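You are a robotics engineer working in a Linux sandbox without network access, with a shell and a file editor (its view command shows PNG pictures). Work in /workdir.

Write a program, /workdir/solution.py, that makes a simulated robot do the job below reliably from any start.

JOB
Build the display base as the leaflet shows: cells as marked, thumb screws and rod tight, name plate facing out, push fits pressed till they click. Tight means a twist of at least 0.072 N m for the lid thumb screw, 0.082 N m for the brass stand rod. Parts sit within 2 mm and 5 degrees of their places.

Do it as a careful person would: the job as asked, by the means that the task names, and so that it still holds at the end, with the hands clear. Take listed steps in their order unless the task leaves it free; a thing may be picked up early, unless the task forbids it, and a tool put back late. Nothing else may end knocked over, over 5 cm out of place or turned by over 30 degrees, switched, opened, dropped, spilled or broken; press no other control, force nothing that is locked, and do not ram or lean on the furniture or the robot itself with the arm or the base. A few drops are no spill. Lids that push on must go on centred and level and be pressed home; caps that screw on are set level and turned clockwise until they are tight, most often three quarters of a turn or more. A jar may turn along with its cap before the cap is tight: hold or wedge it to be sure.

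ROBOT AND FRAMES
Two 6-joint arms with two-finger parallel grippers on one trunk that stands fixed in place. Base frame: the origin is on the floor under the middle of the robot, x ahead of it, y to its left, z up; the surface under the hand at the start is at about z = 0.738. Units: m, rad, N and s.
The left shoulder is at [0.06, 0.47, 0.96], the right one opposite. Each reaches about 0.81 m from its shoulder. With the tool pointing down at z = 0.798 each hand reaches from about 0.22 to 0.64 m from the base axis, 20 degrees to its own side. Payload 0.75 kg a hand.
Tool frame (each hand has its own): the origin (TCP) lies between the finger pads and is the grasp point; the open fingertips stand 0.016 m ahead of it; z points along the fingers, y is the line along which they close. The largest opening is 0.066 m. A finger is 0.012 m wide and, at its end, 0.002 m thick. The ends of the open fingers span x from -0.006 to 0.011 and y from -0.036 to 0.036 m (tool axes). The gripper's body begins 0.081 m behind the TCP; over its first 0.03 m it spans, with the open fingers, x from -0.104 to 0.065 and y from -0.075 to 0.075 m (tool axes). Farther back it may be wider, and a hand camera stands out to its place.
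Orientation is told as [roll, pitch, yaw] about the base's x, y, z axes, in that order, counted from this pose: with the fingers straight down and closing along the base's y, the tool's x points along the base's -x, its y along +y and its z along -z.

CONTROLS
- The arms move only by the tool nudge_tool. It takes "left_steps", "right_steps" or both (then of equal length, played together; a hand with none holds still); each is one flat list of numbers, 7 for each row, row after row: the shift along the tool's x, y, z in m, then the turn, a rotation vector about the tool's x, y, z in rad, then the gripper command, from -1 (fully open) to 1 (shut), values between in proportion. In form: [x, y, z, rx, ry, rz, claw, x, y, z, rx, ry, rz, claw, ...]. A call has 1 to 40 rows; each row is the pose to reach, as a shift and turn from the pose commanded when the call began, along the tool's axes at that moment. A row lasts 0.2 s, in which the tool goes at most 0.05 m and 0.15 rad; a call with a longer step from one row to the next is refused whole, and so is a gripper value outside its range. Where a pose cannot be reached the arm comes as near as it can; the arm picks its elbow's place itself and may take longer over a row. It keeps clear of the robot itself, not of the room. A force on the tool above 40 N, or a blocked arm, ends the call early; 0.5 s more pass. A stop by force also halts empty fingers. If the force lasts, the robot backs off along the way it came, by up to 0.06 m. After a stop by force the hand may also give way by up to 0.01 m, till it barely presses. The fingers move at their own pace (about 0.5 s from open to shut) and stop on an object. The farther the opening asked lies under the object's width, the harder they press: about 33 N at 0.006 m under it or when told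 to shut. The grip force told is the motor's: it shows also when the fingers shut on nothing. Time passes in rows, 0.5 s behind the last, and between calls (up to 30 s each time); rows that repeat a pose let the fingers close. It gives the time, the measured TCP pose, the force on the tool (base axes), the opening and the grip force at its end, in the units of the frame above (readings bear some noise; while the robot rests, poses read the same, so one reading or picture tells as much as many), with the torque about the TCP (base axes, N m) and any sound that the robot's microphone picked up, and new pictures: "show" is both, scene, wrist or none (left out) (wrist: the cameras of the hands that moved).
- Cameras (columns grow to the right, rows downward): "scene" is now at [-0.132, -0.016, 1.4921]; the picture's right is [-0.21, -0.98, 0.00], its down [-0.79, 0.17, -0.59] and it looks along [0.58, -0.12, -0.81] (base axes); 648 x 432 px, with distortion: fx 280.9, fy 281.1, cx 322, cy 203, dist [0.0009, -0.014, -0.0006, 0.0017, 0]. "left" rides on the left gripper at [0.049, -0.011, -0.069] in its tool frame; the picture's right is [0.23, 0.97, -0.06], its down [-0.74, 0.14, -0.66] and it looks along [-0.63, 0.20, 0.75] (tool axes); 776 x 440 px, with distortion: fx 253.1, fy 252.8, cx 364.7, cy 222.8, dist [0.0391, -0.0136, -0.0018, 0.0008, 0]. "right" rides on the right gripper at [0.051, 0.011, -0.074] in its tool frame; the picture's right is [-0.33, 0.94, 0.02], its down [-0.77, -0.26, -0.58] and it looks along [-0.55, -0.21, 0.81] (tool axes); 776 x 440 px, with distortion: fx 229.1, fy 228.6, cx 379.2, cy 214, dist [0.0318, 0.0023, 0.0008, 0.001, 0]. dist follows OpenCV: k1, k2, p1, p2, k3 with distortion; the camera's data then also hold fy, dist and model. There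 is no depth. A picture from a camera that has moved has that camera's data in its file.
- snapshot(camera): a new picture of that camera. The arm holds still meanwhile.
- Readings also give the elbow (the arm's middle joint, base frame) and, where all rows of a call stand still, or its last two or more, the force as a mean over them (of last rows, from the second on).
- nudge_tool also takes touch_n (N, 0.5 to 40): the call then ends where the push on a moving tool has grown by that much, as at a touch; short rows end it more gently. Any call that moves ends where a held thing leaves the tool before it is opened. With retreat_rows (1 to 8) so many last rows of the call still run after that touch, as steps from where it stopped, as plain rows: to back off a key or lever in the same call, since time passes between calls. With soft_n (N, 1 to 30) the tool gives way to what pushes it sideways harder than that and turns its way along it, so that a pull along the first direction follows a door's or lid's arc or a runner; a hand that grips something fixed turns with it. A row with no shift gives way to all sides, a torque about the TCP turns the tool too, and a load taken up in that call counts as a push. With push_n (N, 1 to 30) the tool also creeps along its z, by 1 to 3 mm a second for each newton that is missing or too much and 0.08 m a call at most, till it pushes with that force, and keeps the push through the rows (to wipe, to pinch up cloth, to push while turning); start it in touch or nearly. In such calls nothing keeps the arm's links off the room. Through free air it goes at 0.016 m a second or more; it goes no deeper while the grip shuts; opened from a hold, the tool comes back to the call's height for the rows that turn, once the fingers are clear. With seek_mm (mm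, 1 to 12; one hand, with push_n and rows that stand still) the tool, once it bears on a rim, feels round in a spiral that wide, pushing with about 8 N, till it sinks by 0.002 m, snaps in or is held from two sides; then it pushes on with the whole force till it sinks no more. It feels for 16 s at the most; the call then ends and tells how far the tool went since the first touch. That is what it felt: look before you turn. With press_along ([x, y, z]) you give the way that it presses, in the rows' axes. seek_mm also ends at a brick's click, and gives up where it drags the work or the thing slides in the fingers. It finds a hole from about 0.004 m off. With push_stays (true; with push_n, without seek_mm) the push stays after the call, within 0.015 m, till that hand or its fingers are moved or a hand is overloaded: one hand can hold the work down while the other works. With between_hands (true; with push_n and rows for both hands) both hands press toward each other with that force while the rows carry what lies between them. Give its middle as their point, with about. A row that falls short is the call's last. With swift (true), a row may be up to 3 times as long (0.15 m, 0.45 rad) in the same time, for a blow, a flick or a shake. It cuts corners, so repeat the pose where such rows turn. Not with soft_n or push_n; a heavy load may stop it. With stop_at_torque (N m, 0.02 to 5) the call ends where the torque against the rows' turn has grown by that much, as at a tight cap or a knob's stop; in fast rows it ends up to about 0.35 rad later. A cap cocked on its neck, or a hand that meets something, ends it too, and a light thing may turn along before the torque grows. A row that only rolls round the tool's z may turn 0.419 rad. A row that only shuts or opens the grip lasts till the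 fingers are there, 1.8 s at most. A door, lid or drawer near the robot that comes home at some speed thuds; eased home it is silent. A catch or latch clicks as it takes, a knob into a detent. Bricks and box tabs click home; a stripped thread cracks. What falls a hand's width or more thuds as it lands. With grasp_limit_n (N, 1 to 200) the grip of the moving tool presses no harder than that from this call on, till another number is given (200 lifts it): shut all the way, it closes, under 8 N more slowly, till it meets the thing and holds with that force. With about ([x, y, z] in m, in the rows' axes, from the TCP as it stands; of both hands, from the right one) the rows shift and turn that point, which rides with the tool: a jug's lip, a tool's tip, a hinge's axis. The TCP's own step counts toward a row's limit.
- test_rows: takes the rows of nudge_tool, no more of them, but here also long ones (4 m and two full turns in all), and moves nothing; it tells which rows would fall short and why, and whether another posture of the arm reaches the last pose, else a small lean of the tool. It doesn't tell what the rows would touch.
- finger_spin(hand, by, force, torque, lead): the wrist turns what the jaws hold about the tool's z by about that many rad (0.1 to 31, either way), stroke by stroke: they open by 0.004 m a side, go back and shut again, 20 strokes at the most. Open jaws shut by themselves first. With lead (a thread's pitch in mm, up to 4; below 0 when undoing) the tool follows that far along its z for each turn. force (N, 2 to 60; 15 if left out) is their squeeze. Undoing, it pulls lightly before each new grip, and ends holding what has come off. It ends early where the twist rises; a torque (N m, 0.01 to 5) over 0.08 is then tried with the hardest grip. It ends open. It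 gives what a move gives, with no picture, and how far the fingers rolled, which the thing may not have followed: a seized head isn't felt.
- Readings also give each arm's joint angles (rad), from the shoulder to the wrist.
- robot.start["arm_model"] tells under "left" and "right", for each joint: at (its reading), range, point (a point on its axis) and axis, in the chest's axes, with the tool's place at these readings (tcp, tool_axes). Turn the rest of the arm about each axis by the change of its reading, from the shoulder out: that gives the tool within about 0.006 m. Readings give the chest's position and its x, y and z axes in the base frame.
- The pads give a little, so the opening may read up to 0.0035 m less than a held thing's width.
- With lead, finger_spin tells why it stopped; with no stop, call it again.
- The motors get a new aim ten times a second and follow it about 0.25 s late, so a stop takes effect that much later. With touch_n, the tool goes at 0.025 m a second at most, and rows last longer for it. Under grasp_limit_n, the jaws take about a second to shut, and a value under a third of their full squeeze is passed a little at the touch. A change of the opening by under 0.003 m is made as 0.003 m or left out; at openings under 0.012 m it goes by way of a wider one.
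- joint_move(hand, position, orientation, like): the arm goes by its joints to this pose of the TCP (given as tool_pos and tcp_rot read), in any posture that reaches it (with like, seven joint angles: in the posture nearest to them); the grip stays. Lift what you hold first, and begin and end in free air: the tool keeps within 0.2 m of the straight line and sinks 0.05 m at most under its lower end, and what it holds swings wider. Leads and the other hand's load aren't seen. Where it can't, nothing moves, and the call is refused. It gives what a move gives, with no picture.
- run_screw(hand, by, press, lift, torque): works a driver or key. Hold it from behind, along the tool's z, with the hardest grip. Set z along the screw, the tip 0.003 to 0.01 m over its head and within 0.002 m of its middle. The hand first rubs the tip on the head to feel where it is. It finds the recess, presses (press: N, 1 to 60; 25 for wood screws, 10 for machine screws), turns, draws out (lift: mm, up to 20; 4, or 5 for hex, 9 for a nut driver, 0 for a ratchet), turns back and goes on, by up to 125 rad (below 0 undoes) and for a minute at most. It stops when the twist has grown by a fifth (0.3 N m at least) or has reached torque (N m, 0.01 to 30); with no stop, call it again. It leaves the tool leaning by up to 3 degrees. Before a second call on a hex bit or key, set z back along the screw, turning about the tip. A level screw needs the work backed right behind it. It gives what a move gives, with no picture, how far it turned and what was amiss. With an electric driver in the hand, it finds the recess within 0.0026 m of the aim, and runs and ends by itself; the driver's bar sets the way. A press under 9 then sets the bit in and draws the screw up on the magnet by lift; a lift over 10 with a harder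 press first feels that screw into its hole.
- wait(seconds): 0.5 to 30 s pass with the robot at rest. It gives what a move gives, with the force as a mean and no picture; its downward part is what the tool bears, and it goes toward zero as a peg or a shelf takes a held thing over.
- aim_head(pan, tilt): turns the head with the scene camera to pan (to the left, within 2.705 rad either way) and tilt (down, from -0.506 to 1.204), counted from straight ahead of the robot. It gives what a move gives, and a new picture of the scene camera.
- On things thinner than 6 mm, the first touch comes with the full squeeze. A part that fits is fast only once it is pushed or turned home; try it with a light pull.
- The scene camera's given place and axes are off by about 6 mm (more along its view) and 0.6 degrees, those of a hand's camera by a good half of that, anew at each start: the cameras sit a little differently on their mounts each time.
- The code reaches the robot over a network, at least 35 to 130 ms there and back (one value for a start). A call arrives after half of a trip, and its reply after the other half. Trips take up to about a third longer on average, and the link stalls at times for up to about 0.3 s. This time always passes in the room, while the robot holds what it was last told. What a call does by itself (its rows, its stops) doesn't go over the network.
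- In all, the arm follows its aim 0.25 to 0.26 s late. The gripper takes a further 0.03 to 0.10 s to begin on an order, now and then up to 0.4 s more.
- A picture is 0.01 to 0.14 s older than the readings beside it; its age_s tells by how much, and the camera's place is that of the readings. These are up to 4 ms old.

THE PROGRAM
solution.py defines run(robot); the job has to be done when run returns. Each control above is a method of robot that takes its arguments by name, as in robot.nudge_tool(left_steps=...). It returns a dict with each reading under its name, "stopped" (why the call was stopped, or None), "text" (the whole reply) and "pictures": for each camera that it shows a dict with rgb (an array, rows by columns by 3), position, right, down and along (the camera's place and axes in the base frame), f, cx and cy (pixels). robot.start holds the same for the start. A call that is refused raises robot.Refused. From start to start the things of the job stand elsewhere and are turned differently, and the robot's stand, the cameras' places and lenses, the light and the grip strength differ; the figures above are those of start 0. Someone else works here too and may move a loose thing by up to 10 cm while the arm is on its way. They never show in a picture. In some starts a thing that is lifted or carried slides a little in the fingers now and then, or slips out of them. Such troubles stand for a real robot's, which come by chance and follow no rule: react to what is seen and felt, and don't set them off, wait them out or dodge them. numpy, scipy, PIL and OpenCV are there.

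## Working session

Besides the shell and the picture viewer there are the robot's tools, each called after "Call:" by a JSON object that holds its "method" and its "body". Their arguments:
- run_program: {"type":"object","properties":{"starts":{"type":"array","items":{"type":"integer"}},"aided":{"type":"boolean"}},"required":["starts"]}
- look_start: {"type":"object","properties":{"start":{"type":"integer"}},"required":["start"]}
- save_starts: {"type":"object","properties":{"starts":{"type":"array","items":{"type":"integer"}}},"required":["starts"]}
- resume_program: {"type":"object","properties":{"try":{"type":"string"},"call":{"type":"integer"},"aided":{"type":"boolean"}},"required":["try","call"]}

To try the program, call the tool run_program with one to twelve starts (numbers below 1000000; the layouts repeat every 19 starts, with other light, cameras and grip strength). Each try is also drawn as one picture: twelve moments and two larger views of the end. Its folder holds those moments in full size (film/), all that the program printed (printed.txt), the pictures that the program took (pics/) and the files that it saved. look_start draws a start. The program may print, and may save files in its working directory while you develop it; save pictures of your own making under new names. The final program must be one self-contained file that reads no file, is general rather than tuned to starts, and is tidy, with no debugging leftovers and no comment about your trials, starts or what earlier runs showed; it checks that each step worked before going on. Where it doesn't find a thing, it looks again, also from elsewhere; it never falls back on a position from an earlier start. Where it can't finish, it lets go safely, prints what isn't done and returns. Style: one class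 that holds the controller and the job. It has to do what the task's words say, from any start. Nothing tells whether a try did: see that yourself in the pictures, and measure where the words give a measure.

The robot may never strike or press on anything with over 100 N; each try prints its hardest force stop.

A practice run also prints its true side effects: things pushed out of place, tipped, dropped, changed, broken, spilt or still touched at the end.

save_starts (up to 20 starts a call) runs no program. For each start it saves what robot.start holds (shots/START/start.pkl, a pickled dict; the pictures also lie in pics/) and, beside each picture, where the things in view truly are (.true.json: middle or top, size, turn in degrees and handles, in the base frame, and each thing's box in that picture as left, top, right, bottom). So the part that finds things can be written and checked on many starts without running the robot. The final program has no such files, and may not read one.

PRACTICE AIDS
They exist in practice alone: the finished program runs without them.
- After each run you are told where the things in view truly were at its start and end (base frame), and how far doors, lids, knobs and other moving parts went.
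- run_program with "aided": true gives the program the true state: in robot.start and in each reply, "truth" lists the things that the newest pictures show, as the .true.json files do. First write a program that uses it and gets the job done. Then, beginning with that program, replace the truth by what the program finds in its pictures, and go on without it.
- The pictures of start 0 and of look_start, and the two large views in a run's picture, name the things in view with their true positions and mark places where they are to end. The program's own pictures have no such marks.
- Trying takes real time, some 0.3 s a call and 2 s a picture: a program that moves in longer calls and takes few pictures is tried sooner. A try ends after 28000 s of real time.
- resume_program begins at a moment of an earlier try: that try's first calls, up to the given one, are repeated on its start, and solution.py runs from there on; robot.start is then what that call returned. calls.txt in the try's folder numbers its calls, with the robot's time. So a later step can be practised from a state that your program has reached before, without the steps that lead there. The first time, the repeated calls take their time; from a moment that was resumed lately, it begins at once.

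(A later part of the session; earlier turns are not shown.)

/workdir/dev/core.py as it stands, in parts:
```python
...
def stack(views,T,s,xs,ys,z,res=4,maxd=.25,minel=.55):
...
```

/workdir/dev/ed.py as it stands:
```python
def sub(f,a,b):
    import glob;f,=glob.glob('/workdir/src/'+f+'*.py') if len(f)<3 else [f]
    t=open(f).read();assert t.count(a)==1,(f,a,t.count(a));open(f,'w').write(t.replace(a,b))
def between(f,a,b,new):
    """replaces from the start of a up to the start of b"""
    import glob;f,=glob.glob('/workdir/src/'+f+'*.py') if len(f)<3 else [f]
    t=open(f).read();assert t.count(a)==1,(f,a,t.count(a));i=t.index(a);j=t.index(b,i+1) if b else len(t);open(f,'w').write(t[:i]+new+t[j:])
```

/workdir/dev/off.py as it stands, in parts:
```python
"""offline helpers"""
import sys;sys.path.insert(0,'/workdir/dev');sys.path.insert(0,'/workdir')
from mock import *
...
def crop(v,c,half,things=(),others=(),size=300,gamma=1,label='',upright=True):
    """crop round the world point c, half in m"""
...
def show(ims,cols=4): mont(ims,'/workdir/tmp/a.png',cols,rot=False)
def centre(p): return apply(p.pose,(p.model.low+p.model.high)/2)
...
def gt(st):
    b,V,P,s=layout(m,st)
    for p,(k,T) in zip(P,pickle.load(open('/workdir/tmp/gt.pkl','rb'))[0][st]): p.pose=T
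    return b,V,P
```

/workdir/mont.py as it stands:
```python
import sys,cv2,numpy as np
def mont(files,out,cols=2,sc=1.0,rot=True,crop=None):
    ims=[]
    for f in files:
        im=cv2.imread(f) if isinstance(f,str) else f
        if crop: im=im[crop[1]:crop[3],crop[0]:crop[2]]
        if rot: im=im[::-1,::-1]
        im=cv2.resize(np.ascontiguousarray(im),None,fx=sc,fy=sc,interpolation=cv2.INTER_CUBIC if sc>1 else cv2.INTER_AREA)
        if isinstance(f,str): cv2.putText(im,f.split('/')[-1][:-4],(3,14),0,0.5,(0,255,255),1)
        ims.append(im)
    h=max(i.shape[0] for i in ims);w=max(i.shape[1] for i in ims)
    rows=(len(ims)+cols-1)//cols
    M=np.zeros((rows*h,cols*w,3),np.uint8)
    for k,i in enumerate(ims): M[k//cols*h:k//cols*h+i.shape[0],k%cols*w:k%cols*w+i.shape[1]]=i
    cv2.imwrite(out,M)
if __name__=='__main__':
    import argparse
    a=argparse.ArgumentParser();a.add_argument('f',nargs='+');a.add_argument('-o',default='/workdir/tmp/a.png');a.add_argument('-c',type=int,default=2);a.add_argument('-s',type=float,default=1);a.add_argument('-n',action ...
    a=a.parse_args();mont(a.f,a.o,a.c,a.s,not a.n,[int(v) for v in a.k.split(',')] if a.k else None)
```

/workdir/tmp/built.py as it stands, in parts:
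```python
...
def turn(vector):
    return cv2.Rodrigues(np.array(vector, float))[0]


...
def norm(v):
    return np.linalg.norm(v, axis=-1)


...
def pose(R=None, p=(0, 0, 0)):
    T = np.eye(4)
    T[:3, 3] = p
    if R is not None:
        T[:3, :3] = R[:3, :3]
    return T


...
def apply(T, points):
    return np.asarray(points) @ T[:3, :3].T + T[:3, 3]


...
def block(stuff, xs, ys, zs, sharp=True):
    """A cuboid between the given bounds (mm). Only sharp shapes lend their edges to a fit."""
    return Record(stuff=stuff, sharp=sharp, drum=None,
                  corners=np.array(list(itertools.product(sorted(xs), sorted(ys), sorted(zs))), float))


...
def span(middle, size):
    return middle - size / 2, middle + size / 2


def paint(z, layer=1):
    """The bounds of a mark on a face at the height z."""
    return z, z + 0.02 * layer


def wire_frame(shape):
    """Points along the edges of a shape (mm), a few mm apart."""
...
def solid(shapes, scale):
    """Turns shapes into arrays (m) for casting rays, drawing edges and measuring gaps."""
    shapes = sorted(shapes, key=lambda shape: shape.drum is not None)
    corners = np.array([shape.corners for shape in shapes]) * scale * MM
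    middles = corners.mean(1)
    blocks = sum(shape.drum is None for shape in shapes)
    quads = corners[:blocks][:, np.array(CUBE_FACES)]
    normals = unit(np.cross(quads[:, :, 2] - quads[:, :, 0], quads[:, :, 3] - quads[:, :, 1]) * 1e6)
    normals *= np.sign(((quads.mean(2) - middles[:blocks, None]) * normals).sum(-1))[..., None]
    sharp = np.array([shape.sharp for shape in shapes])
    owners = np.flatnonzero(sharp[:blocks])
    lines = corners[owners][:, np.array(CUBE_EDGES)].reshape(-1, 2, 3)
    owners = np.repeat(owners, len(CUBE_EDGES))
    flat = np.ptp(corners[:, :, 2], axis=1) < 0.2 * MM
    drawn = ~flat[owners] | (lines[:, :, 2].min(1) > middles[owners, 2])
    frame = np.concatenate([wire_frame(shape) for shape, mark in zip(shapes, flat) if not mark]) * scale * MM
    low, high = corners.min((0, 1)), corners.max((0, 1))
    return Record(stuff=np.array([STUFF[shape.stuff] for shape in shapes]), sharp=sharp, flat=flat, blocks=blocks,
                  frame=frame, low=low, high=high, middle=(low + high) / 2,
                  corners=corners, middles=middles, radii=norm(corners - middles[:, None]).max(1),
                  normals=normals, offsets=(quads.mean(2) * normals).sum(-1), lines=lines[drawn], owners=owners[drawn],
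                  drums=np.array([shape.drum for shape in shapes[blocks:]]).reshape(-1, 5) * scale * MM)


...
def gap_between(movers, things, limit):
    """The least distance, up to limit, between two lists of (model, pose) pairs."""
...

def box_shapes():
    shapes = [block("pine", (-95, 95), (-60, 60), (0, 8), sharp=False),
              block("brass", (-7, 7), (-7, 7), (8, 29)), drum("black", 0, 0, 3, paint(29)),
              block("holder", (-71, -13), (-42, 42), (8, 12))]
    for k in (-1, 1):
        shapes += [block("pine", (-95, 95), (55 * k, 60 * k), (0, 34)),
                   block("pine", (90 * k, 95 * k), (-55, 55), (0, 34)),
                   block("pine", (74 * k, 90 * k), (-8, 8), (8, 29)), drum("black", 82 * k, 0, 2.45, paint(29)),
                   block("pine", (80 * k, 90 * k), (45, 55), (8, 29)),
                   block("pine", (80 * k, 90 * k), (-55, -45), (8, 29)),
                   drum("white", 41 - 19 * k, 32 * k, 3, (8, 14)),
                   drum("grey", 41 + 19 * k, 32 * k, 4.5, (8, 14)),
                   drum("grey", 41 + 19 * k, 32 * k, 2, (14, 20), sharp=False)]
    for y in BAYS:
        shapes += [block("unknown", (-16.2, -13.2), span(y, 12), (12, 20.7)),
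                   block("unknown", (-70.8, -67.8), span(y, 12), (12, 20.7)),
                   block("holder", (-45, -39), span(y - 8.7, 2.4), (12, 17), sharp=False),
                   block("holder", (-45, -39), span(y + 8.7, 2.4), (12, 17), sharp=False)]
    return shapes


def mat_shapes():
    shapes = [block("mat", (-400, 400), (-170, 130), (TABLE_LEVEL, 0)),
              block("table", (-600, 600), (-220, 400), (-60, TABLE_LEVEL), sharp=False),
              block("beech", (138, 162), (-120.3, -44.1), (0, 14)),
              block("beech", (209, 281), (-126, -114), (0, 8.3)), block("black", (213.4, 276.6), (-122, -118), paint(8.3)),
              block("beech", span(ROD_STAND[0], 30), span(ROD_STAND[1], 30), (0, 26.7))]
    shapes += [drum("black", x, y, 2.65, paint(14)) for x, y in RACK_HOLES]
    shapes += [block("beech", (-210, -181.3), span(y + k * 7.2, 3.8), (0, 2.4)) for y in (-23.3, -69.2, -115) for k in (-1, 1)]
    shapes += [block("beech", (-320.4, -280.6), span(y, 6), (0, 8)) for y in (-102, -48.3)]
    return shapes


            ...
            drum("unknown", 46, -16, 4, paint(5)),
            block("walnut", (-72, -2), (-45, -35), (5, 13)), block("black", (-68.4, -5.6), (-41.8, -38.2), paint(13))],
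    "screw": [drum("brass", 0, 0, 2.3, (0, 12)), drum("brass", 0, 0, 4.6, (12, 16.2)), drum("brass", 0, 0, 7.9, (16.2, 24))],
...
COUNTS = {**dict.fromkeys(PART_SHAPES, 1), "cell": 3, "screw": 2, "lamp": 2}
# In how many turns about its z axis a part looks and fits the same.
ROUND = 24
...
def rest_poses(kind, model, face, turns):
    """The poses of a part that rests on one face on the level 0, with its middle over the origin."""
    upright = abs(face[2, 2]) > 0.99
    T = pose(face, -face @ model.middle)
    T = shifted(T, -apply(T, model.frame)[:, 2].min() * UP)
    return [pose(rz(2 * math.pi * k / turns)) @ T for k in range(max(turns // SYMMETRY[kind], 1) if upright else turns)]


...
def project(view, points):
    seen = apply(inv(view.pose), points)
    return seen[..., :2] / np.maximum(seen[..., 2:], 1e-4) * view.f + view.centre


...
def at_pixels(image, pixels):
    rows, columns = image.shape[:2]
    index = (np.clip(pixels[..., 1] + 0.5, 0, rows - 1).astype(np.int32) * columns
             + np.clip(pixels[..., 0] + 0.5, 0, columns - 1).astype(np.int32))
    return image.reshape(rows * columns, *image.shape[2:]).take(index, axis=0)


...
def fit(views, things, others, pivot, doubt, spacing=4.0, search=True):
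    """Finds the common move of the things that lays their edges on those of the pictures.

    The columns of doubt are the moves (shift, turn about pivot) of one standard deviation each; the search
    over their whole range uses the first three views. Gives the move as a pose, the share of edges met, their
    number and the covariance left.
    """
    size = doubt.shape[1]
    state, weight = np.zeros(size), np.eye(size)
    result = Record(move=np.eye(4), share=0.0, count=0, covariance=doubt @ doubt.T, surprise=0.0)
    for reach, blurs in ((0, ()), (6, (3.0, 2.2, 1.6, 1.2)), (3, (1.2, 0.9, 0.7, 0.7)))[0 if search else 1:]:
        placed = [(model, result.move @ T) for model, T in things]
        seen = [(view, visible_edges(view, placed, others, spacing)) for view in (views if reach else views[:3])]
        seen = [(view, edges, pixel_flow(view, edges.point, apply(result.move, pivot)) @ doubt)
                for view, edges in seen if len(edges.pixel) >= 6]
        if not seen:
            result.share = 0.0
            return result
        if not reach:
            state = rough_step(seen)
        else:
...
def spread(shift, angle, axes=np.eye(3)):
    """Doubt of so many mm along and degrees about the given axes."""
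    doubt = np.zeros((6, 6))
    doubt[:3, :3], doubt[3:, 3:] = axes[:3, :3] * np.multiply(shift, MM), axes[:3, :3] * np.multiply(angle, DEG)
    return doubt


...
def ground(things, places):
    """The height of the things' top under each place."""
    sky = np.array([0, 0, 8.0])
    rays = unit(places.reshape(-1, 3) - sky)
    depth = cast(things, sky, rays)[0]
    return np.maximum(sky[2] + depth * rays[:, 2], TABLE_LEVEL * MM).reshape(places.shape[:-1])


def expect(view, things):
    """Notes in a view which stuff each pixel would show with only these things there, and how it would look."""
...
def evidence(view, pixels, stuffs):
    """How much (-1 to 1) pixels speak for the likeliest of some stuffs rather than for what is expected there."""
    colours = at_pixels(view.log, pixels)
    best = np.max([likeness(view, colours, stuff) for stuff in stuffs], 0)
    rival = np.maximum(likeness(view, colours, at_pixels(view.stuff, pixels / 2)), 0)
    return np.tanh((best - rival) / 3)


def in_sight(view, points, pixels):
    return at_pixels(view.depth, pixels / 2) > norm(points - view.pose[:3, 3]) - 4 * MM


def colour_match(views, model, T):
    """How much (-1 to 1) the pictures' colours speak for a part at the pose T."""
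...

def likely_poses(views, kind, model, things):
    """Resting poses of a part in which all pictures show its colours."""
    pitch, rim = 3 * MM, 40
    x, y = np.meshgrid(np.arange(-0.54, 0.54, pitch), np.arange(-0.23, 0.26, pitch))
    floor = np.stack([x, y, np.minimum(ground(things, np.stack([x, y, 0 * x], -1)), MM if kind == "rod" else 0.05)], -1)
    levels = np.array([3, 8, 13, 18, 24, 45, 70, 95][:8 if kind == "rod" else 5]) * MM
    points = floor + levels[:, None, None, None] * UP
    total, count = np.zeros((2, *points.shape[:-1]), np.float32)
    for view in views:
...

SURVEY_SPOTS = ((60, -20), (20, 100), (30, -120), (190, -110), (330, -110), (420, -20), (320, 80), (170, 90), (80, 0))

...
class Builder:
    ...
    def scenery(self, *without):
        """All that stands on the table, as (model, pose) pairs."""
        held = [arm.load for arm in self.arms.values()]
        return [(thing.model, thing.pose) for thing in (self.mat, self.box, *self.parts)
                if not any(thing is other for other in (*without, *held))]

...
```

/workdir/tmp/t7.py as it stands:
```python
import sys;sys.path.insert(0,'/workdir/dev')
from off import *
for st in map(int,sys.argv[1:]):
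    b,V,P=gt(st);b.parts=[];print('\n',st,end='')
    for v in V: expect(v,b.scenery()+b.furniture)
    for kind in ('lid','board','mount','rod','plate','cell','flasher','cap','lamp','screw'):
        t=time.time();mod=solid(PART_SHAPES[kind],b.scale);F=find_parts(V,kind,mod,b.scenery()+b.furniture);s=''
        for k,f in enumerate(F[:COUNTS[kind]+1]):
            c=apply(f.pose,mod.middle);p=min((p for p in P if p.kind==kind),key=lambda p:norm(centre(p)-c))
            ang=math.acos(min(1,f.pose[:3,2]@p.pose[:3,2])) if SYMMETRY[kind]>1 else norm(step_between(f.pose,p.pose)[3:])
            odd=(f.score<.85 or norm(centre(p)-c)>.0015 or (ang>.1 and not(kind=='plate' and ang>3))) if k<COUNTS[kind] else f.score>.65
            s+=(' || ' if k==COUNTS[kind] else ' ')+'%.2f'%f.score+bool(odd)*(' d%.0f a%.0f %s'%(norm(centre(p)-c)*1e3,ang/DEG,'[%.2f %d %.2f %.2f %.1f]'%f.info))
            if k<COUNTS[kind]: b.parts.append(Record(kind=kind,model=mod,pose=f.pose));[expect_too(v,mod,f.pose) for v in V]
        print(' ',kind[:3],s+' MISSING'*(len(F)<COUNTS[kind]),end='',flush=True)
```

```bash
cd /workdir && export OMP_NUM_THREADS=1 OPENBLAS_NUM_THREADS=1 && PYTHONPATH=dev python - <<'E'
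from ed import *
between('e','def likely_poses(','SURVEY_SPOTS','''def coloured_spots(views, kind, model, things):
    """The places just above the known things at which all pictures show a part's main colour."""
    pitch, size = 3 * MM, np.sort(model.high - model.low)
    x, y = np.meshgrid(np.arange(-0.54, 0.54, pitch), np.arange(-0.23, 0.26, pitch))
    floor = np.stack([x, y, np.minimum(ground(things, np.stack([x, y, 0 * x], -1)), 0.04)], -1)
    floor[..., 2] = ndimage.grey_opening(floor[..., 2], 13)
    stuffs, levels = MAIN_COLOURS[kind]
    points = floor + np.array(levels)[:, None, None, None] * MM * UP
    total, count = np.zeros((2, *points.shape[:-1]), np.float32)
    for view in views:
        close = norm(floor[..., :2] - view.pose[:2, 3]) < 1.3 * view.pose[2, 3]
        pixels = project(view, points[:, close])
        seen = in_sight(view, points[:, close], pixels)
        total[:, close] += seen * at_pixels(evidence(view, view.grid, [STUFF[name] for name in stuffs]), pixels / 2)
        count[:, close] += seen
    sure = np.maximum(total / (count + 0.7), 0).max(0)
    blobs = ndimage.gaussian_filter(sure, 0.22 * size[1] / pitch) - ndimage.gaussian_filter(sure, size[1] / pitch)
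    peaks = (blobs == ndimage.maximum_filter(blobs, 9)) & (blobs > 0.02)
    return floor[peaks][np.argsort(-blobs[peaks])[:10]]


def rough_pose(views, poses, model, spot):
    """The resting pose near a spot in which a part covers the most pixels of its colours."""
    random = np.random.default_rng(0)
    body = 0.88 * (random.permutation(model.frame)[:70] - model.middle)
    sizes = np.r_[[0.16 * norm(np.ptp(apply(poses[0], model.frame), axis=0)[:2])] * 2, 4 * MM, np.array([3, 3, 15]) * DEG]
    poses = np.array(poses) @ pose(p=model.middle)
    guesses = np.c_[random.normal(size=(900, 6)), random.integers(len(poses), size=900)]
    for jitter, keep in ((0.6, 25), (0.35, 12), (0.2, 6), (0, 1)):
        T = poses[guesses[:, 6].astype(int)]
        T[:, :3, :3] = Rotation.from_rotvec(guesses[:, 3:6] * sizes[3:]).as_matrix() @ T[:, :3, :3]
        T[:, :3, 3] += spot + guesses[:, :3] * sizes[:3]
        points = body @ T[:, :3, :3].transpose(0, 2, 1) + T[:, None, :3, 3]
        score = sum(at_pixels(view.marks, project(view, points) / 2).mean(1) for view in views) / len(views)
        best = np.argsort(0.004 * (guesses[:, 2:5] ** 2).sum(1) - score)[:keep]
        guesses = np.r_[guesses[best], guesses[random.choice(best, 300)] + random.normal(size=(300, 7)) * np.r_[[jitter] * 6, 0]]
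    return T[best[0]] @ pose(p=-model.middle), score[best[0]]


def find_parts(views, kind, model, things):
    """The loose parts of one kind among the things that the views expect, the surest first."""
    for view in views:
        view.marks = evidence(view, view.grid, {stuff for stuff in model.stuff if VARIETY[stuff, 0] < 0.5}) * (view.depth > 0)
    found = []
    for spot in coloured_spots(views, kind, model, things):
        above = spot + MAIN_COLOURS[kind][1][-1] * MM * UP
        near = sorted((view for view in views if in_sight(view, above, project(view, above))),
                      key=lambda view: norm(view.pose[:3, 3] - spot))[:6]
        for number, face in enumerate(FACES[kind] if near else []):
            guess, hint = rough_pose(near, rest_poses(kind, model, face, 24), model, spot)
            middle = apply(guess, model.middle)
            for yaw in () if hint < -0.1 else (0,) if SYMMETRY[kind] > 1 and abs(face[2, 2]) > 0.99 else (0, math.pi):
                T = pose(turn(yaw * guess[:3, :3] @ face[2]), middle) @ pose(p=-middle) @ guess
                for rough in (1, 0.4):
                    result = fit(near, [(model, T)], things, middle, rough * spread((1.5, 1.5, 2.5), 4), 2.5)
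                    T = result.move @ T
                    if result.share < 0.35:
                        break
                else:
                    match = colour_match(near, model, T)
                    gap = 0 if kind == "rod" else gap_between([(model, T)], things, 0.01)
                    score = result.share + 0.5 * match - 0.1 * bool(number) - 0.05 * max(abs(gap) / MM - 1.5, 0)
                    found.append(Record(score=score, pose=T, info=(hint, number, result.share, match, gap / MM)))
    chosen = []
    for find in sorted(found, key=lambda find: -find.score):
        if gap_between([(model, find.pose)], [(model, other.pose) for other in chosen], MM) > -1.2 * MM and all(
                norm(apply(find.pose, model.middle) - apply(other.pose, model.middle)) > 0.01 for other in chosen):
            chosen.append(find)
    return chosen


''')
sub('c','# In how many turns','''# By which colours a loose part is first noticed, and at which heights they show.
MAIN_COLOURS = {"lid": (["walnut"], (5, 12)), "board": (["green"], (3, 11)), "mount": (["grey"], (12, 19)),
                "rod": (["brass"], (6, 50, 80)), "plate": (["brass"], (3, 10, 18)), "cell": (["blue"], (7, 14)),
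                "flasher": (["red"], (6, 13)), "cap": (["black", "grey"], (5, 13)), "lamp": (["white"], (10, 17, 22)),
                "screw": (["brass"], (8, 15))}
# In how many turns''')
E
time (python tmp/t7.py 0 1 2 3 4 5 6 7 8 9 > tmp/o1 & python tmp/t7.py 10 11 12 13 14 15 16 17 18 > tmp/o2; wait); cat tmp/o1 tmp/o2
```

```text
 0  lid  1.37  boa  1.08  mou  1.14 || 0.18  rod  1.13 || 0.54  pla  0.71 d318 a167 [0.74 0 0.38 0.66 0.2] || 0.64  cel  1.24 1.22 1.14  fla  1.03  cap  1.22 || 0.31  lam  0.91 0.84 d0 a0 [0.86 0 0.53 0.61 -0.2] || 0.19  scr  1.15 1.08 || 0.68 d273 a67 [0.64 0 0.38 0.61 -0.5]
 1  lid  1.34 || -0.90  boa  1.09  mou  1.13 || 0.23  rod  1.08 || 0.18  pla  1.09 || 0.50  cel  1.26 1.26 1.15  fla  1.00  cap  1.19 || 0.57  lam  0.89 0.87 || 0.39  scr  1.23 1.20 || 0.61
 2  lid  1.36 || -0.78  boa  1.04  mou  1.29 || 0.16  rod  1.16  pla  1.13 || 0.65  cel  1.27 1.20 1.17  fla  1.13  cap  1.20 || 0.49  lam  0.91 0.89 || 0.07  scr  1.07 1.03
 3  lid  1.38  boa  1.09  mou  1.15 || 0.25  rod  1.10 || 0.65  pla  0.93 d4 a1 [0.23 0 0.82 0.46 -4.0] || 0.38  cel  1.15 1.13 1.05  fla  0.97  cap  1.17 || 0.51  lam  0.90 0.81 d0 a1 [0.69 0 0.51 0.60 -0.5] || 0.27  scr  1.08 1.07
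 4  lid  1.34  boa  0.99  mou  1.06 || 0.13  rod  1.19 || 0.64  pla  0.86 d2 a180 [0.20 0 0.74 0.29 -2.0] || 0.56  cel  1.20 1.18 1.18  fla  1.04  cap  1.12 || 0.41  lam  0.93 0.90 || 0.36  scr  1.17 1.14 || 0.32
 5  lid  1.39  boa  1.13  mou  1.04 || 0.40  rod  1.18 || 0.60  pla  1.04 d4 a180 [0.50 0 0.82 0.58 -2.9] || 0.67 d296 a18 [0.80 0 0.54 0.79 -6.8]  cel  1.16 1.12 1.01  fla  1.00  cap  1.17 || 0.59  lam  0.91 0.90 || 0.58  scr  1.04 1.03 || 0.56
 6  lid  1.30  boa  0.52 d6 a7 [0.52 0 0.50 0.30 -4.1]  mou  1.15 || 0.34  rod  1.12  pla  1.06 || 0.32  cel  1.21 1.12 1.11  fla  1.03  cap  1.11 || 0.38  lam  0.99 0.87 || 0.65 d293 a87 [0.61 1 0.56 0.77 -5.3]  scr  1.12 1.00 || 0.39
 7  lid  1.36  boa  1.24  mou  1.15 || 0.39  rod  1.17  pla  1.00  cel  1.25 1.21 1.15  fla  1.09 || -0.38  cap  1.15 || 0.37  lam  0.87 0.79 d0 a1 [0.72 0 0.56 0.46 -0.4] || 0.37  scr  1.05 0.99 || 0.47
 8  lid  1.38 || -1.04  boa  MISSING  mou  1.16 || -0.02  rod  1.15 || 0.71 d897 a80 [0.83 1 0.43 0.77 0.0]  pla  1.06 || 0.56  cel  1.21 1.15 1.12  fla  1.12  cap  1.03 || 0.27  lam  0.89 0.89 || 0.40  scr  1.06 1.01 || 0.39
 9  lid  1.32 || -1.08  boa  1.15  mou  1.18 || 0.27  rod  1.21 || 0.62  pla  1.13 || 0.68 d320 a24 [0.74 0 0.53 0.70 -5.4]  cel  1.19 1.19 1.17  fla  1.07  cap  1.19 || 0.46  lam  0.93 0.88 || 0.31  scr  1.02 0.94 || 0.50
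 10  lid  1.36  boa  1.10  mou  1.26 || 0.16  rod  1.10  pla  0.70 d350 a144 [0.81 1 0.40 0.79 -1.5] || 0.46  cel  1.20 1.20 1.18  fla  1.01  cap  1.11 || 0.34  lam  0.94 0.89 || 0.74 d264 a97 [0.86 1 0.51 0.65 1.3]  scr  1.11 0.98 || 0.61
 11  lid  1.36 || -0.72  boa  1.09  mou  1.28 || 0.24  rod  1.13  pla  0.20 d34 a154 [-0.06 0 0.46 -0.28 -4.0]  cel  1.26 1.20 1.19  fla  1.07  cap  1.14 || 0.53  lam  0.96 0.95 || 0.46  scr  1.16 1.13 || 0.28
 12  lid  1.26  boa  0.30 d15 a179 [0.46 0 0.38 -0.10 -2.3]  mou  1.28 || 0.26  rod  1.21  pla  0.58 d336 a173 [0.61 1 0.37 0.63 1.5] || 0.55  cel  1.26 1.26 1.24  fla  0.97  cap  1.24 || 0.45  lam  0.93 0.81 d1 a8 [0.81 0 0.56 0.49 0.3] || 0.69 d150 a7 [0.58 0 0.63 0.13 1.5]  scr  1.13 1.10 || 0.67 d178 a37 [0.77 0 0.40 0.69 3.0]
 13  lid  1.39  boa  0.34 d7 a20 [0.43 0 0.49 -0.01 -4.3] || 0.06  mou  1.23 || 0.37  rod  1.03 d3 a1 [0.40 0 0.78 0.49 0.0] || 0.14  pla  0.75 d1 a4 [0.18 0 0.64 0.45 -3.9]  cel  1.20 1.20 1.17  fla  1.15 d1 a179 [0.55 2 0.97 0.56 -0.5]  cap  1.14 || 0.40  lam  1.00 0.95 || 0.54  scr  1.07 1.06 || 0.43
 14  lid  1.34 || -0.88  boa  1.12  mou  1.18 || 0.16  rod  1.15  pla  1.18 || 0.41  cel  1.22 1.21 1.16  fla  1.06  cap  1.20 || 0.32  lam  0.92 0.90 || 0.35  scr  1.12 1.11 || 0.54
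 15  lid  1.35  boa  1.03  mou  1.25 || 0.28  rod  1.23  pla  0.93 || 0.78 d322 a151 [0.65 0 0.42 0.72 -1.5]  cel  1.22 1.22 1.19  fla  1.06  cap  1.20 || 0.55  lam  0.93 0.90 || 0.68 d309 a85 [0.85 1 0.43 0.70 0.7]  scr  1.15 1.07 || 0.62
 16  lid  1.37 || -0.79  boa  1.13  mou  1.23 || 0.27  rod  1.02  pla  0.97 || 0.60  cel  1.17 1.17 1.15  fla  1.02  cap  1.04 || 0.34  lam  0.89 0.87 || 0.43  scr  1.16 1.00 || 0.29
 17  lid  1.39 || -0.71  boa  1.12 || 0.26  mou  1.23 || 0.14  rod  0.34 d618 a89 [-0.01 1 0.54 -0.22 0.0]  pla  0.79 d299 a31 [0.78 0 0.42 0.75 1.0] || 0.76 d299 a38 [0.73 0 0.47 0.65 -2.2]  cel  1.29 1.25 1.23  fla  1.11  cap  1.24 || 0.46  lam  0.88 0.87 || 0.57  scr  1.16 1.13 || 0.71 d319 a14 [0.74 0 0.37 0.67 -0.4]
 18  lid  1.34 || -1.01  boa  0.68 d12 a3 [0.59 0 0.66 0.31 -4.2]  mou  1.27 || 0.31  rod  1.04  pla  MISSING  cel  1.21 1.20 1.19  fla  1.12  cap  1.23 || 0.53  lam  0.87 0.76 d0 a2 [0.67 0 0.51 0.49 -0.5] || 0.28  scr  1.02 0.97 || 0.72 d231 a176 [0.86 0 0.36 0.81 -2.5]
real	3m38.243s
user	6m51.804s
sys	0m1.010s
```

```bash
cd /workdir && export OMP_NUM_THREADS=1 OPENBLAS_NUM_THREADS=1 && PYTHONPATH=dev python - <<'E'
from ed import *
between('e','def rough_pose(','SURVEY_SPOTS','''def rough_pose(views, poses, model, body, spot, slack):
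    """The pose near a spot in which points of a part cover the most pixels of their colour; slack lets it rise and lean."""
    random = np.random.default_rng(int(10 * slack))
    extent = norm(np.ptp(apply(poses[0], model.frame), axis=0)[:2])
    sizes = np.array([0.17 * extent, 0.17 * extent, 5 * MM * slack, 5 * DEG * slack, 5 * DEG * slack, 15 * DEG])
    poses = np.array(poses) @ pose(p=model.middle)
    guesses = np.c_[random.normal(size=(1200, 6)), random.integers(len(poses), size=1200)]
    for jitter, keep in ((0.6, 25), (0.35, 12), (0.2, 8), (0.1, 5), (0, 1)):
        T = poses[guesses[:, 6].astype(int)]
        T[:, :3, :3] = Rotation.from_rotvec(guesses[:, 3:6] * sizes[3:]).as_matrix() @ T[:, :3, :3]
        T[:, :3, 3] += spot + guesses[:, :3] * sizes[:3]
        points = (body - model.middle) @ T[:, :3, :3].transpose(0, 2, 1) + T[:, None, :3, 3]
        score = sum(at_pixels(view.marks, project(view, points) / 2).mean(1) for view in views) / len(views)
        best = np.argsort(0.004 * (guesses[:, 2:5] ** 2).sum(1) - score)[:keep]
        guesses = np.r_[guesses[best], guesses[random.choice(best, 300)] + random.normal(size=(300, 7)) * np.r_[[jitter] * 6, 0]]
    return T[best[0]] @ pose(p=-model.middle), score[best[0]]


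def part_at(views, kind, model, things, spot):
    """The best pose for a part near a spot, scored by its edges, its colours and whether it rests on something."""
    body = np.concatenate([wire_frame(shape) for shape in PART_SHAPES[kind] if shape.stuff in MAIN_COLOURS[kind][0]])
    body = (body.mean(0) + (body - body.mean(0)) * np.random.default_rng(0).uniform(0.7, 1, (len(body), 1))) * model.unit
    body = np.random.default_rng(0).permutation(body)[:70]
    best = Record(score=0.0, pose=None)
    for slack, (number, face) in itertools.product((0.2, 1.0, 0.7), enumerate(FACES[kind])):
        guess, hint = rough_pose(views, rest_poses(kind, model, face, 24), model, body, spot, slack)
        middle = apply(guess, model.middle)
        doubt = spread((2.5, 2.5, 3.5 * slack), (6 * slack, 6 * slack, 5))
        for yaw in () if hint < -0.2 else (0,) if SYMMETRY[kind] > 1 and abs(face[2, 2]) > 0.99 else (0, math.pi):
            T = pose(turn(yaw * guess[:3, :3] @ face[2]), middle) @ pose(p=-middle) @ guess
            for rough in (1, 0.4):
                result = fit(views, [(model, T)], things, middle, rough * doubt, 2.5)
                T = result.move @ T
                if result.share < 0.35:
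                    break
            else:
                gap = 0 if kind == "rod" else gap_between([(model, T)], things, 0.01)
                match = colour_match(views, model, T)
                score = result.share + 0.5 * min(match, 0.55) - 0.1 * bool(number) - 0.06 * max(abs(gap) / MM - 1.2, 0)
                if score > best.score + 0.02:
                    best = Record(score=score, pose=T, info=(hint, number, result.share, match, gap / MM))
        if best.score > 1.08 or (slack == 1 and number == len(FACES[kind]) - 1 and best.score < 0.3):
            break
    return best


def find_parts(views, kind, model, things, wanted):
    """Up to so many loose parts of one kind among the things that the views expect, the surest first."""
    for view in views:
        view.marks = evidence(view, view.grid, [STUFF[name] for name in MAIN_COLOURS[kind][0]]) * (view.depth > 0)
    chosen = []
    for spot in coloured_spots(views, kind, model, things):
        above = spot + MAIN_COLOURS[kind][1][-1] * MM * UP
        near = sorted((view for view in views if in_sight(view, above, project(view, above))),
                      key=lambda view: norm(view.pose[:3, 3] - spot))[:7]
        find = near and part_at(near, kind, model, things, spot)
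        if find and find.score:
            rivals = [other for other in chosen if gap_between([(model, find.pose)], [(model, other.pose)], MM) < -1.2 * MM
                      or norm(apply(find.pose, model.middle) - apply(other.pose, model.middle)) < 0.01]
            if all(find.score > other.score for other in rivals):
                chosen = [other for other in chosen if not any(other is rival for rival in rivals)] + [find]
        if sum(find.score > 1 for find in chosen) >= wanted:
            break
    return sorted(chosen, key=lambda find: -find.score)


''')
sub('e','''    stuffs, levels = MAIN_COLOURS[kind]
    points = floor + np.array(levels)[:, None, None, None] * MM * UP''','''    points = floor + np.array(MAIN_COLOURS[kind][1])[:, None, None, None] * MM * UP''')
sub('e','at_pixels(evidence(view, view.grid, [STUFF[name] for name in stuffs]), pixels / 2)','at_pixels(view.marks, pixels / 2)')
sub('c','"cell": (["blue"], (7, 14))','"cell": (["blue", "copper"], (7, 14))')
sub('b','frame=frame, low=low,','unit=scale * MM, frame=frame, low=low,')
sub('d','views[:3])]','views[:5])]')
sub('d','first three views','first five views')
sub('tmp/t7.py',"b.furniture);s=''","b.furniture,COUNTS[kind]);s=''")
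sub('tmp/t7.py',"f.score>.65","f.score>.7")
sub('tmp/t7.py',"f.score<.85","f.score<.8")
E
time (python tmp/t7.py 0 1 2 3 4 5 6 7 8 9 > tmp/o1 & python tmp/t7.py 10 11 12 13 14 15 16 17 18 > tmp/o2; wait); cat tmp/o1 tmp/o2
```

```text
 0  lid  1.22  boa  1.07  mou  1.14  rod  1.10 || 0.23  pla  0.85 d364 a8 [0.50 0 0.58 0.62 -0.3] || 0.66  cel  1.23 1.22 1.14  fla  1.03  cap  1.17  lam  0.92 0.81 || 0.66  scr  1.11 1.07
 1  lid  1.21  boa  1.17  mou  1.14  rod  1.06  pla  1.10  cel  1.21 1.19 1.12  fla  1.01  cap  1.13  lam  0.93 0.88 || 0.78 d362 a4 [0.99 0 0.51 0.55 -0.8]  scr  1.19 1.17
 2  lid  1.19  boa  1.06  mou  1.18  rod  1.15  pla  1.14 || 0.64  cel  1.24 1.19 1.15  fla  1.11  cap  1.15  lam  0.93 0.89 || 0.04  scr  1.06 0.99 || 0.58
 3  lid  1.20  boa  1.09  mou  1.11  rod  1.13  pla  0.82 d2 a180 [0.20 0 0.80 0.37 -3.9] || 0.30  cel  1.14 1.13 1.06  fla  0.97  cap  1.16  lam  0.90 0.83 || 0.52  scr  1.08 1.02
 4  lid  1.20  boa  1.02  mou  1.04 || 0.18  rod  1.17  pla  0.88 d9 a180 [0.17 0 0.77 0.32 -2.0] || 0.55  cel  1.22 1.19 1.14  fla  1.04  cap  1.10 || 0.28  lam  0.98 0.89 || 0.03  scr  1.16 1.13
 5  lid  1.20  boa  1.12  mou  1.02 || 0.16  rod  1.17 || 0.22  pla  0.97 || 0.76 d279 a162 [0.66 0 0.48 0.68 -0.7]  cel  1.19 1.13 0.97 || 0.05  fla  1.01  cap  1.15  lam  0.88 0.86 || 0.40  scr  1.04 1.03
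 6  lid  1.21  boa  1.13  mou  1.14  rod  1.10  pla  1.06 || 0.36  cel  1.22 1.11 1.07  fla  1.04  cap  1.11  lam  0.95 0.87 || 0.56  scr  1.10 1.00
 7  lid  1.16  boa  1.21  mou  1.12  rod  1.14  pla  1.03 || 0.63  cel  1.23 1.20 1.16  fla  1.07  cap  1.13  lam  0.88 0.77 d0 a1 [0.95 0 0.54 0.45 -0.3] || 0.30  scr  1.03 1.03
 8  lid  1.23  boa  1.14  mou  1.08  rod  1.14  pla  1.02  cel  1.24 1.14 1.14  fla  1.11  cap  0.91 || 0.19  lam  0.89 0.88 || 0.09  scr  1.04 1.02
 9  lid  1.18  boa  1.13  mou  1.13  rod  1.17 || 0.27  pla  1.07 || 0.64  cel  1.21 1.20 1.17  fla  1.06  cap  1.15 || 0.44  lam  0.91 0.89 || 0.41  scr  1.02 0.99 || 0.69
 10  lid  1.21  boa  1.11  mou  1.16  rod  1.10  pla  0.85 || 0.21  cel  1.19 1.18 1.11  fla  1.00  cap  1.12  lam  0.92 0.90 || 0.65  scr  1.10 0.96 || 0.66
 11  lid  1.21  boa  1.11  mou  1.10  rod  1.13  pla  0.57 d291 a72 [0.81 0 0.42 0.80 -3.2] || 0.28  cel  1.25 1.19 1.19  fla  1.07  cap  1.15  lam  0.95 0.94 || 0.60  scr  1.14 1.12
 12  lid  1.18  boa  1.10  mou  1.19  rod  1.16  pla  0.66 d305 a15 [0.70 0 0.38 0.62 0.5] || 0.19  cel  1.23 1.22 1.22  fla  0.96  cap  1.16  lam  0.96 0.83 || 0.65  scr  1.13 1.05
 13  lid  1.23  boa  0.93  mou  1.14  rod  1.12 d2 a1 [0.43 0 0.86 0.52 0.0] || 0.21  pla  0.91 || 0.18  cel  1.21 1.19 1.17  fla  1.12  cap  1.12  lam  0.95 0.92 || 0.70  scr  1.09 1.08
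 14  lid  1.21  boa  1.11  mou  1.08  rod  1.14  pla  1.03 || 0.54  cel  1.22 1.19 1.18  fla  1.04  cap  1.15  lam  0.91 0.91  scr  1.11 1.10
 15  lid  1.18  boa  1.02  mou  1.15  rod  1.15  pla  0.92 || 0.73 d325 a152 [0.68 0 0.45 0.69 0.5]  cel  1.21 1.19 1.18  fla  1.05  cap  1.16  lam  0.90 0.89 || 0.62  scr  1.15 1.07
 16  lid  1.21  boa  1.14  mou  1.11  rod  1.03 d2 a1 [0.42 0 0.81 0.44 0.0]  pla  1.00  cel  1.18 1.17 1.13  fla  1.03  cap  0.99 || 0.51  lam  0.88 0.86 || 0.54  scr  1.12 0.93 || 0.27
 17  lid  1.23  boa  1.12  mou  1.17  rod  0.90 d928 a98 [0.76 1 0.72 0.71 0.0] || 0.55  pla  1.09 || 0.78 d313 a147 [0.79 0 0.51 0.78 -0.8]  cel  1.23 1.22 1.21  fla  1.09  cap  1.15  lam  0.87 0.87 || 0.62  scr  1.14 1.11
 18  lid  1.18  boa  1.18  mou  1.17  rod  1.05 || 0.23  pla  0.49 d245 a102 [0.83 1 0.46 0.77 3.6]  cel  1.20 1.20 1.12  fla  1.11  cap  1.17  lam  0.90 0.81 || 0.61  scr  1.02 0.97 || 0.77 d110 a92 [0.19 1 0.89 0.47 -5.5]
real	3m51.006s
user	7m6.110s
sys	0m1.062s
```

```bash
cd /workdir && export OMP_NUM_THREADS=1 OPENBLAS_NUM_THREADS=1 && cat > tmp/t6.py <<'E'
import sys;sys.path.insert(0,'/workdir/dev')
from off import *
ims=[]
for st in (0,11,12,18,4):
    b,V,P=gt(st);p=P[1];c=centre(p);b.parts=[P[0]];th=b.scenery()+b.furniture
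    for v in V: expect(v,th);v.marks=evidence(v,v.grid,[STUFF['brass']])*(v.depth>0)
    print(st,c*1e3,[(s[:2]*1e3).round().tolist() for s in coloured_spots(V,'plate',p.model,th)])
    for v in near(V,c,9):
        a=crop(v,c,.04,[],b.scenery(),150);w=Record(**vars(v));w.rgb=np.repeat(cv2.resize(v.marks.astype(np.float32),(776,440))[...,None]*127+127,3,2)
        ims.append(np.concatenate([a,crop(w,c,.04,size=150)]))
show(ims,9)
E
python tmp/t6.py
```

```text
0 [ 230.66 -135.52   12.4 ] [[249.0, -83.0], [186.0, -113.0], [-369.0, 193.0], [534.0, -146.0], [537.0, 25.0], [480.0, -110.0], [519.0, 13.0], [495.0, -68.0], [537.0, -89.0], [-84.0, 220.0]]
11 [ 227.81 -111.32   10.9 ] [[183.0, -137.0], [519.0, 13.0], [228.0, -59.0], [480.0, -113.0], [-210.0, -80.0], [501.0, -62.0], [522.0, -146.0], [-339.0, -47.0], [-264.0, -11.0], [246.0, -113.0]]
12 [234.07 -99.47  11.6 ] [[165.0, -155.0], [324.0, -56.0], [537.0, 25.0], [501.0, -62.0], [510.0, -140.0], [-357.0, 67.0], [528.0, -149.0], [-375.0, -83.0], [480.0, -110.0], [12.0, 241.0]]
18 [ 255.28 -126.51   10.1 ] [[537.0, 22.0], [522.0, 13.0], [108.0, -137.0], [270.0, -44.0], [483.0, -113.0], [525.0, -146.0], [513.0, -56.0], [-264.0, 40.0], [-237.0, -131.0], [-348.0, -149.0]]
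4 [ 246.61 -134.63   11.55] [[297.0, -149.0], [519.0, 13.0], [537.0, 25.0], [318.0, -38.0], [480.0, -107.0], [498.0, -65.0], [528.0, -149.0], [225.0, -125.0], [-414.0, 97.0], [255.0, -137.0]]
```

View /workdir/tmp/a.png

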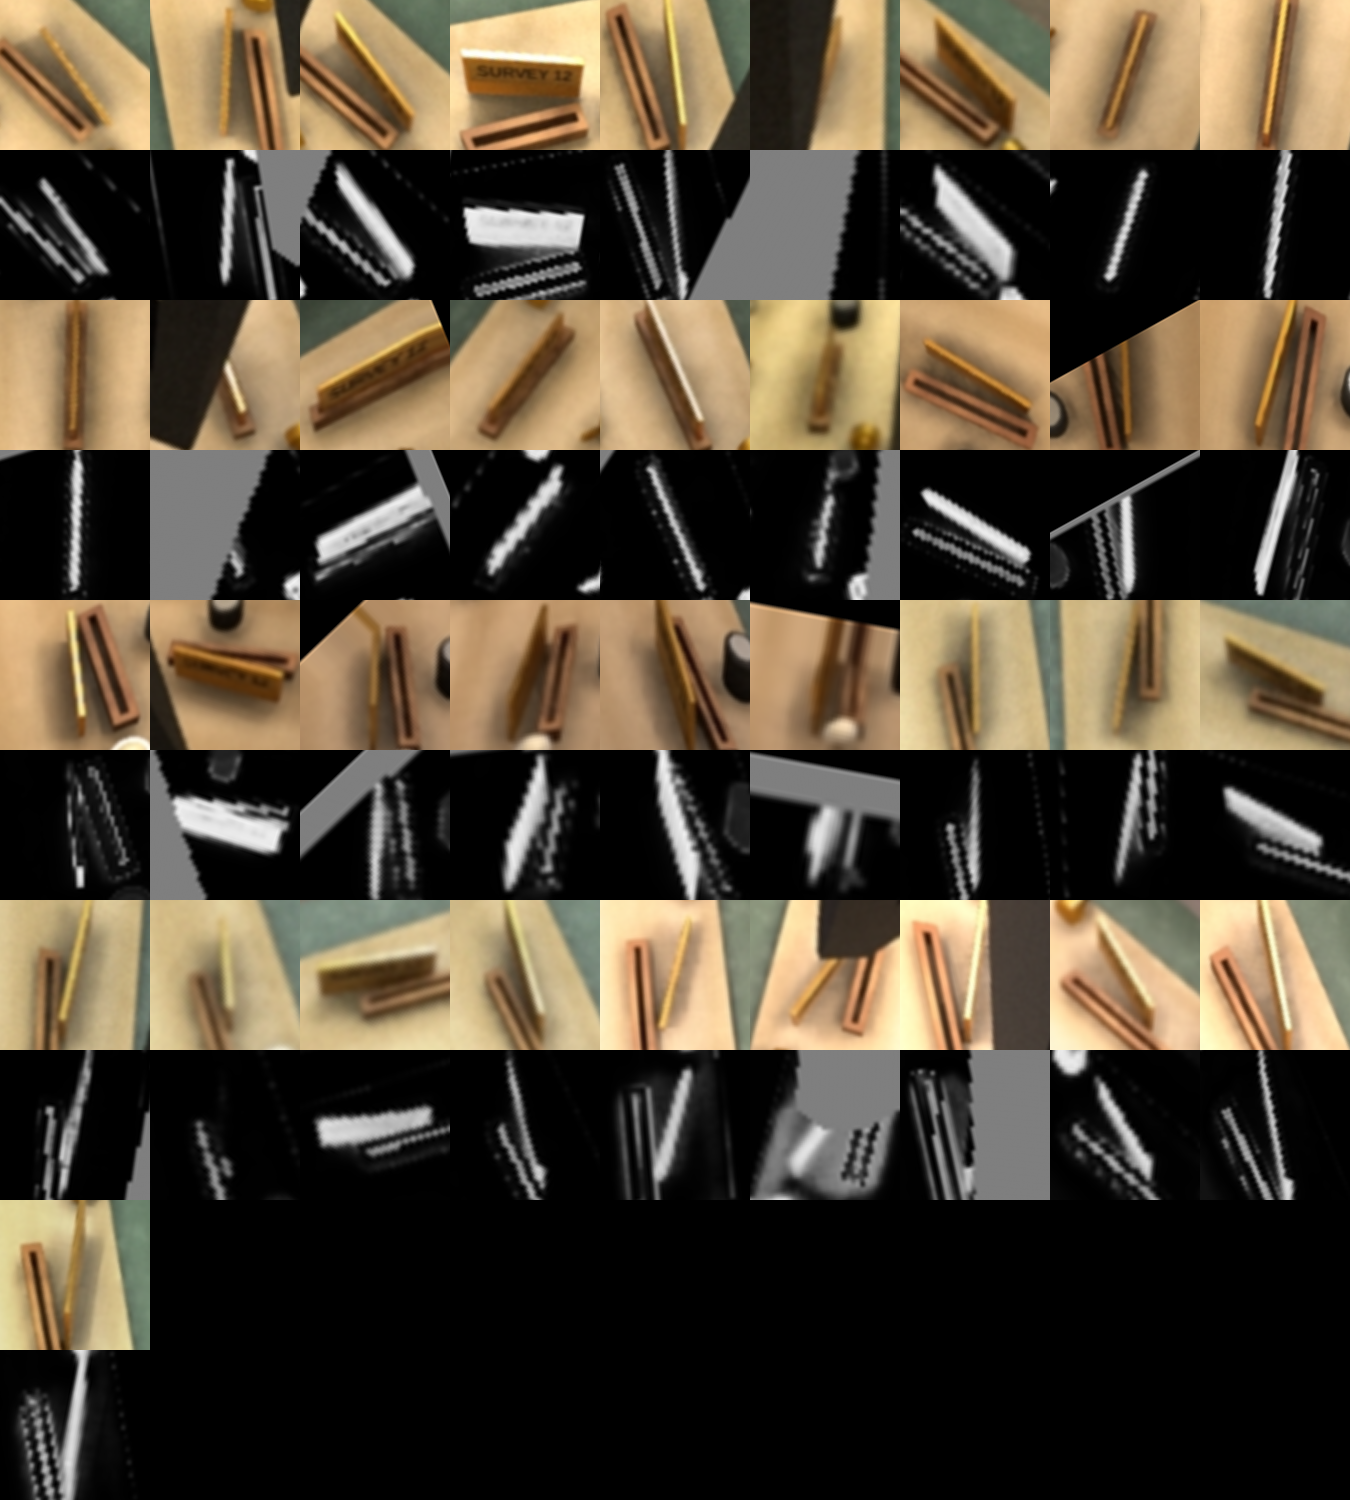

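```bash
cd /workdir && export OMP_NUM_THREADS=1 OPENBLAS_NUM_THREADS=1 && PYTHONPATH=dev python - <<'E'
from ed import *
sub('c','''              block("beech", (209, 281), (-126, -114), (0, 8.3)), block("black", (213.4, 276.6), (-122, -118), paint(8.3)),
''','''              *slotted("beech", 245, -120, 72, 12, (0, 8.3)),
''')
sub('c','''def box_shapes():''','''def slotted(stuff, x, y, length, width, zs):
    """A block with a slot for the name plate."""
    return [block("black", span(x, 63), span(y, 3.8), paint(zs[1])),
            *(block(stuff, span(x, length), (y + k * 1.9, y + k * width / 2), zs) for k in (-1, 1)),
            *(block(stuff, (x + k * 31.5, x + k * length / 2), span(y, 3.8), zs) for k in (-1, 1))]


def box_shapes():''')
sub('c','''            block("walnut", (-72, -2), (-45, -35), (5, 13)), block("black", (-68.4, -5.6), (-41.8, -38.2), paint(13))],''','''            *slotted("walnut", -37, -40, 70, 10, (5, 13))],''')
sub('e','''    blobs = ndimage.gaussian_filter(sure, 0.22''','''    too_wide = ndimage.uniform_filter(sure, int((size[1] + 0.022) / pitch)) > 0.6
    sure *= ~ndimage.maximum_filter(too_wide, int((size[1] + 0.05) / pitch))
    blobs = ndimage.gaussian_filter(sure, 0.22''')
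sub('e','''MAIN_COLOURS[kind][0]]) * (view.depth > 0)
''','''MAIN_COLOURS[kind][0]]) * (view.depth > 0)
        if kind == "plate":
            view.marks = (view.marks + 2 * ndimage.maximum_filter(view.marks, 3)) / 3
''')
sub('tmp/t7.py',"'rod','plate','cell','flasher','cap','lamp','screw'","'rod','cell','flasher','cap','lamp','screw','plate'")
E
time (python tmp/t7.py 0 1 2 3 4 5 6 7 8 9 > tmp/o1 & python tmp/t7.py 10 11 12 13 14 15 16 17 18 > tmp/o2; wait); cat tmp/o1 tmp/o2
```

```text
 0  lid  1.21  boa  1.07  mou  1.14  rod  1.10 || 0.22  cel  1.23 1.22 1.14  fla  1.03  cap  1.17  lam  0.92 0.81 || 0.44  scr  1.11 1.07  pla  1.07 || 0.67
 1  lid  1.21  boa  1.17  mou  1.14  rod  1.06  cel  1.21 1.19 1.12  fla  1.01  cap  1.13  lam  0.93 0.88 || 0.78 d362 a4 [0.99 0 0.51 0.55 -0.8]  scr  1.19 1.17  pla  1.09
 2  lid  MISSING  boa  1.06  mou  1.18  rod  1.15  cel  1.24 1.19 1.15  fla  1.11  cap  1.15  lam  0.93 0.89 || 0.51  scr  1.06 0.98 || 0.58  pla  1.13 || 0.66
 3  lid  1.19  boa  1.09  mou  1.11  rod  1.13  cel  1.14 1.13 1.06  fla  0.97  cap  1.16  lam  0.90 0.83 || 0.52  scr  1.08 1.03  pla  0.74 d2 a6 [0.45 0 0.63 0.27 -1.5] || 0.48
 4  lid  0.11 d198 a103 [0.34 0 0.38 -0.40 -2.4]  boa  1.02  mou  1.04 || 0.18  rod  1.17  cel  1.22 1.19 1.14  fla  1.04  cap  1.10 || 0.28  lam  0.98 0.89 || 0.34  scr  1.16 1.13  pla  0.92 d10 a4 [0.44 0 0.82 0.37 -2.7] || 0.58
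 5  lid  1.22  boa  1.12  mou  1.02 || 0.16  rod  1.17  cel  1.19 1.13 0.97 || 0.05  fla  1.01  cap  1.15  lam  0.88 0.86 || 0.47  scr  1.04 1.03  pla  0.89 || 0.78 d280 a165 [0.77 0 0.50 0.60 -0.3]
 6  lid  1.21  boa  1.13  mou  1.14  rod  1.10  cel  1.22 1.11 1.07  fla  1.04  cap  1.11  lam  0.95 0.87 || 0.56  scr  1.10 0.99 || 0.50  pla  0.86 d3 a14 [0.59 0 0.73 0.25 -0.8] || 0.69
 7  lid  MISSING  boa  1.21  mou  1.12  rod  1.14  cel  1.23 1.20 1.16  fla  1.07  cap  1.13  lam  0.88 0.77 d0 a1 [0.95 0 0.54 0.45 -0.3] || 0.57  scr  1.03 1.03  pla  1.00 || 0.75 d344 a67 [0.78 0 0.47 0.64 0.2]
 8  lid  0.38 d772 a15 [0.27 0 0.37 0.01 0.6] || 0.30  boa  1.14  mou  1.08  rod  1.14  cel  1.24 1.14 1.14  fla  1.11  cap  0.91 || 0.19  lam  0.89 0.88 || 0.09  scr  1.04 1.02  pla  1.05
 9  lid  MISSING  boa  1.13  mou  1.13  rod  1.17 || 0.26  cel  1.21 1.20 1.17  fla  1.06  cap  1.15 || 0.44  lam  0.91 0.89 || 0.41  scr  1.02 0.99 || 0.69  pla  1.08 || 0.29
 10  lid  1.21  boa  1.11  mou  1.16  rod  1.10  cel  1.19 1.18 1.11  fla  1.00  cap  1.12  lam  0.92 0.90  scr  1.10 0.96 || 0.66  pla  0.96 || 0.65
 11  lid  MISSING  boa  1.11  mou  1.10  rod  1.13  cel  1.25 1.19 1.19  fla  1.07  cap  1.15  lam  0.95 0.94 || 0.60  scr  1.14 1.12  pla  1.04 || 0.36
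 12  lid  1.19  boa  1.10  mou  1.19  rod  1.16  cel  1.23 1.22 1.22  fla  0.96  cap  1.16  lam  0.96 0.83 || 0.38  scr  1.13 1.05  pla  1.01 || 0.58
 13  lid  1.23  boa  0.93  mou  1.14  rod  1.12 d2 a1 [0.43 0 0.86 0.52 0.0] || 0.28  cel  1.21 1.19 1.17  fla  1.12  cap  1.12  lam  0.96 0.92 || 0.70  scr  1.09 1.08  pla  0.89 || 0.26
 14  lid  1.23  boa  1.11  mou  1.08  rod  1.14  cel  1.22 1.19 1.18  fla  1.04  cap  1.15  lam  0.91 0.91  scr  1.11 1.10  pla  1.11
 15  lid  MISSING  boa  1.02  mou  1.15  rod  1.15  cel  1.21 1.19 1.18  fla  1.05  cap  1.16  lam  0.90 0.89 || 0.55  scr  1.15 1.07  pla  0.90 d2 a178 [0.61 0 0.73 0.34 -0.4] || 0.73 d316 a30 [0.76 0 0.46 0.69 -0.2]
 16  lid  MISSING  boa  1.14  mou  1.11  rod  1.03 d2 a1 [0.42 0 0.81 0.44 0.0]  cel  1.18 1.17 1.13  fla  1.03  cap  0.99 || 0.54  lam  0.88 0.86 || 0.46  scr  1.12 0.93 || 0.51  pla  1.00 || 0.83 d369 a22 [0.73 0 0.60 0.55 -1.9]
 17  lid  MISSING  boa  1.12  mou  1.17  rod  0.90 d928 a98 [0.76 1 0.72 0.71 0.0] || 0.41  cel  1.23 1.22 1.21  fla  1.09  cap  1.15  lam  0.88 0.87 || 0.62  scr  1.14 1.11  pla  1.11
 18  lid  MISSING  boa  1.18  mou  1.17  rod  1.05  cel  1.20 1.20 1.12  fla  1.11  cap  1.17  lam  0.90 0.81 || 0.61  scr  1.02 0.97 || 0.39  pla  0.64 d2 a4 [0.15 0 0.65 -0.02 -1.3] || 0.20
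real	4m23.941s
user	8m6.642s
sys	0m1.112s
```

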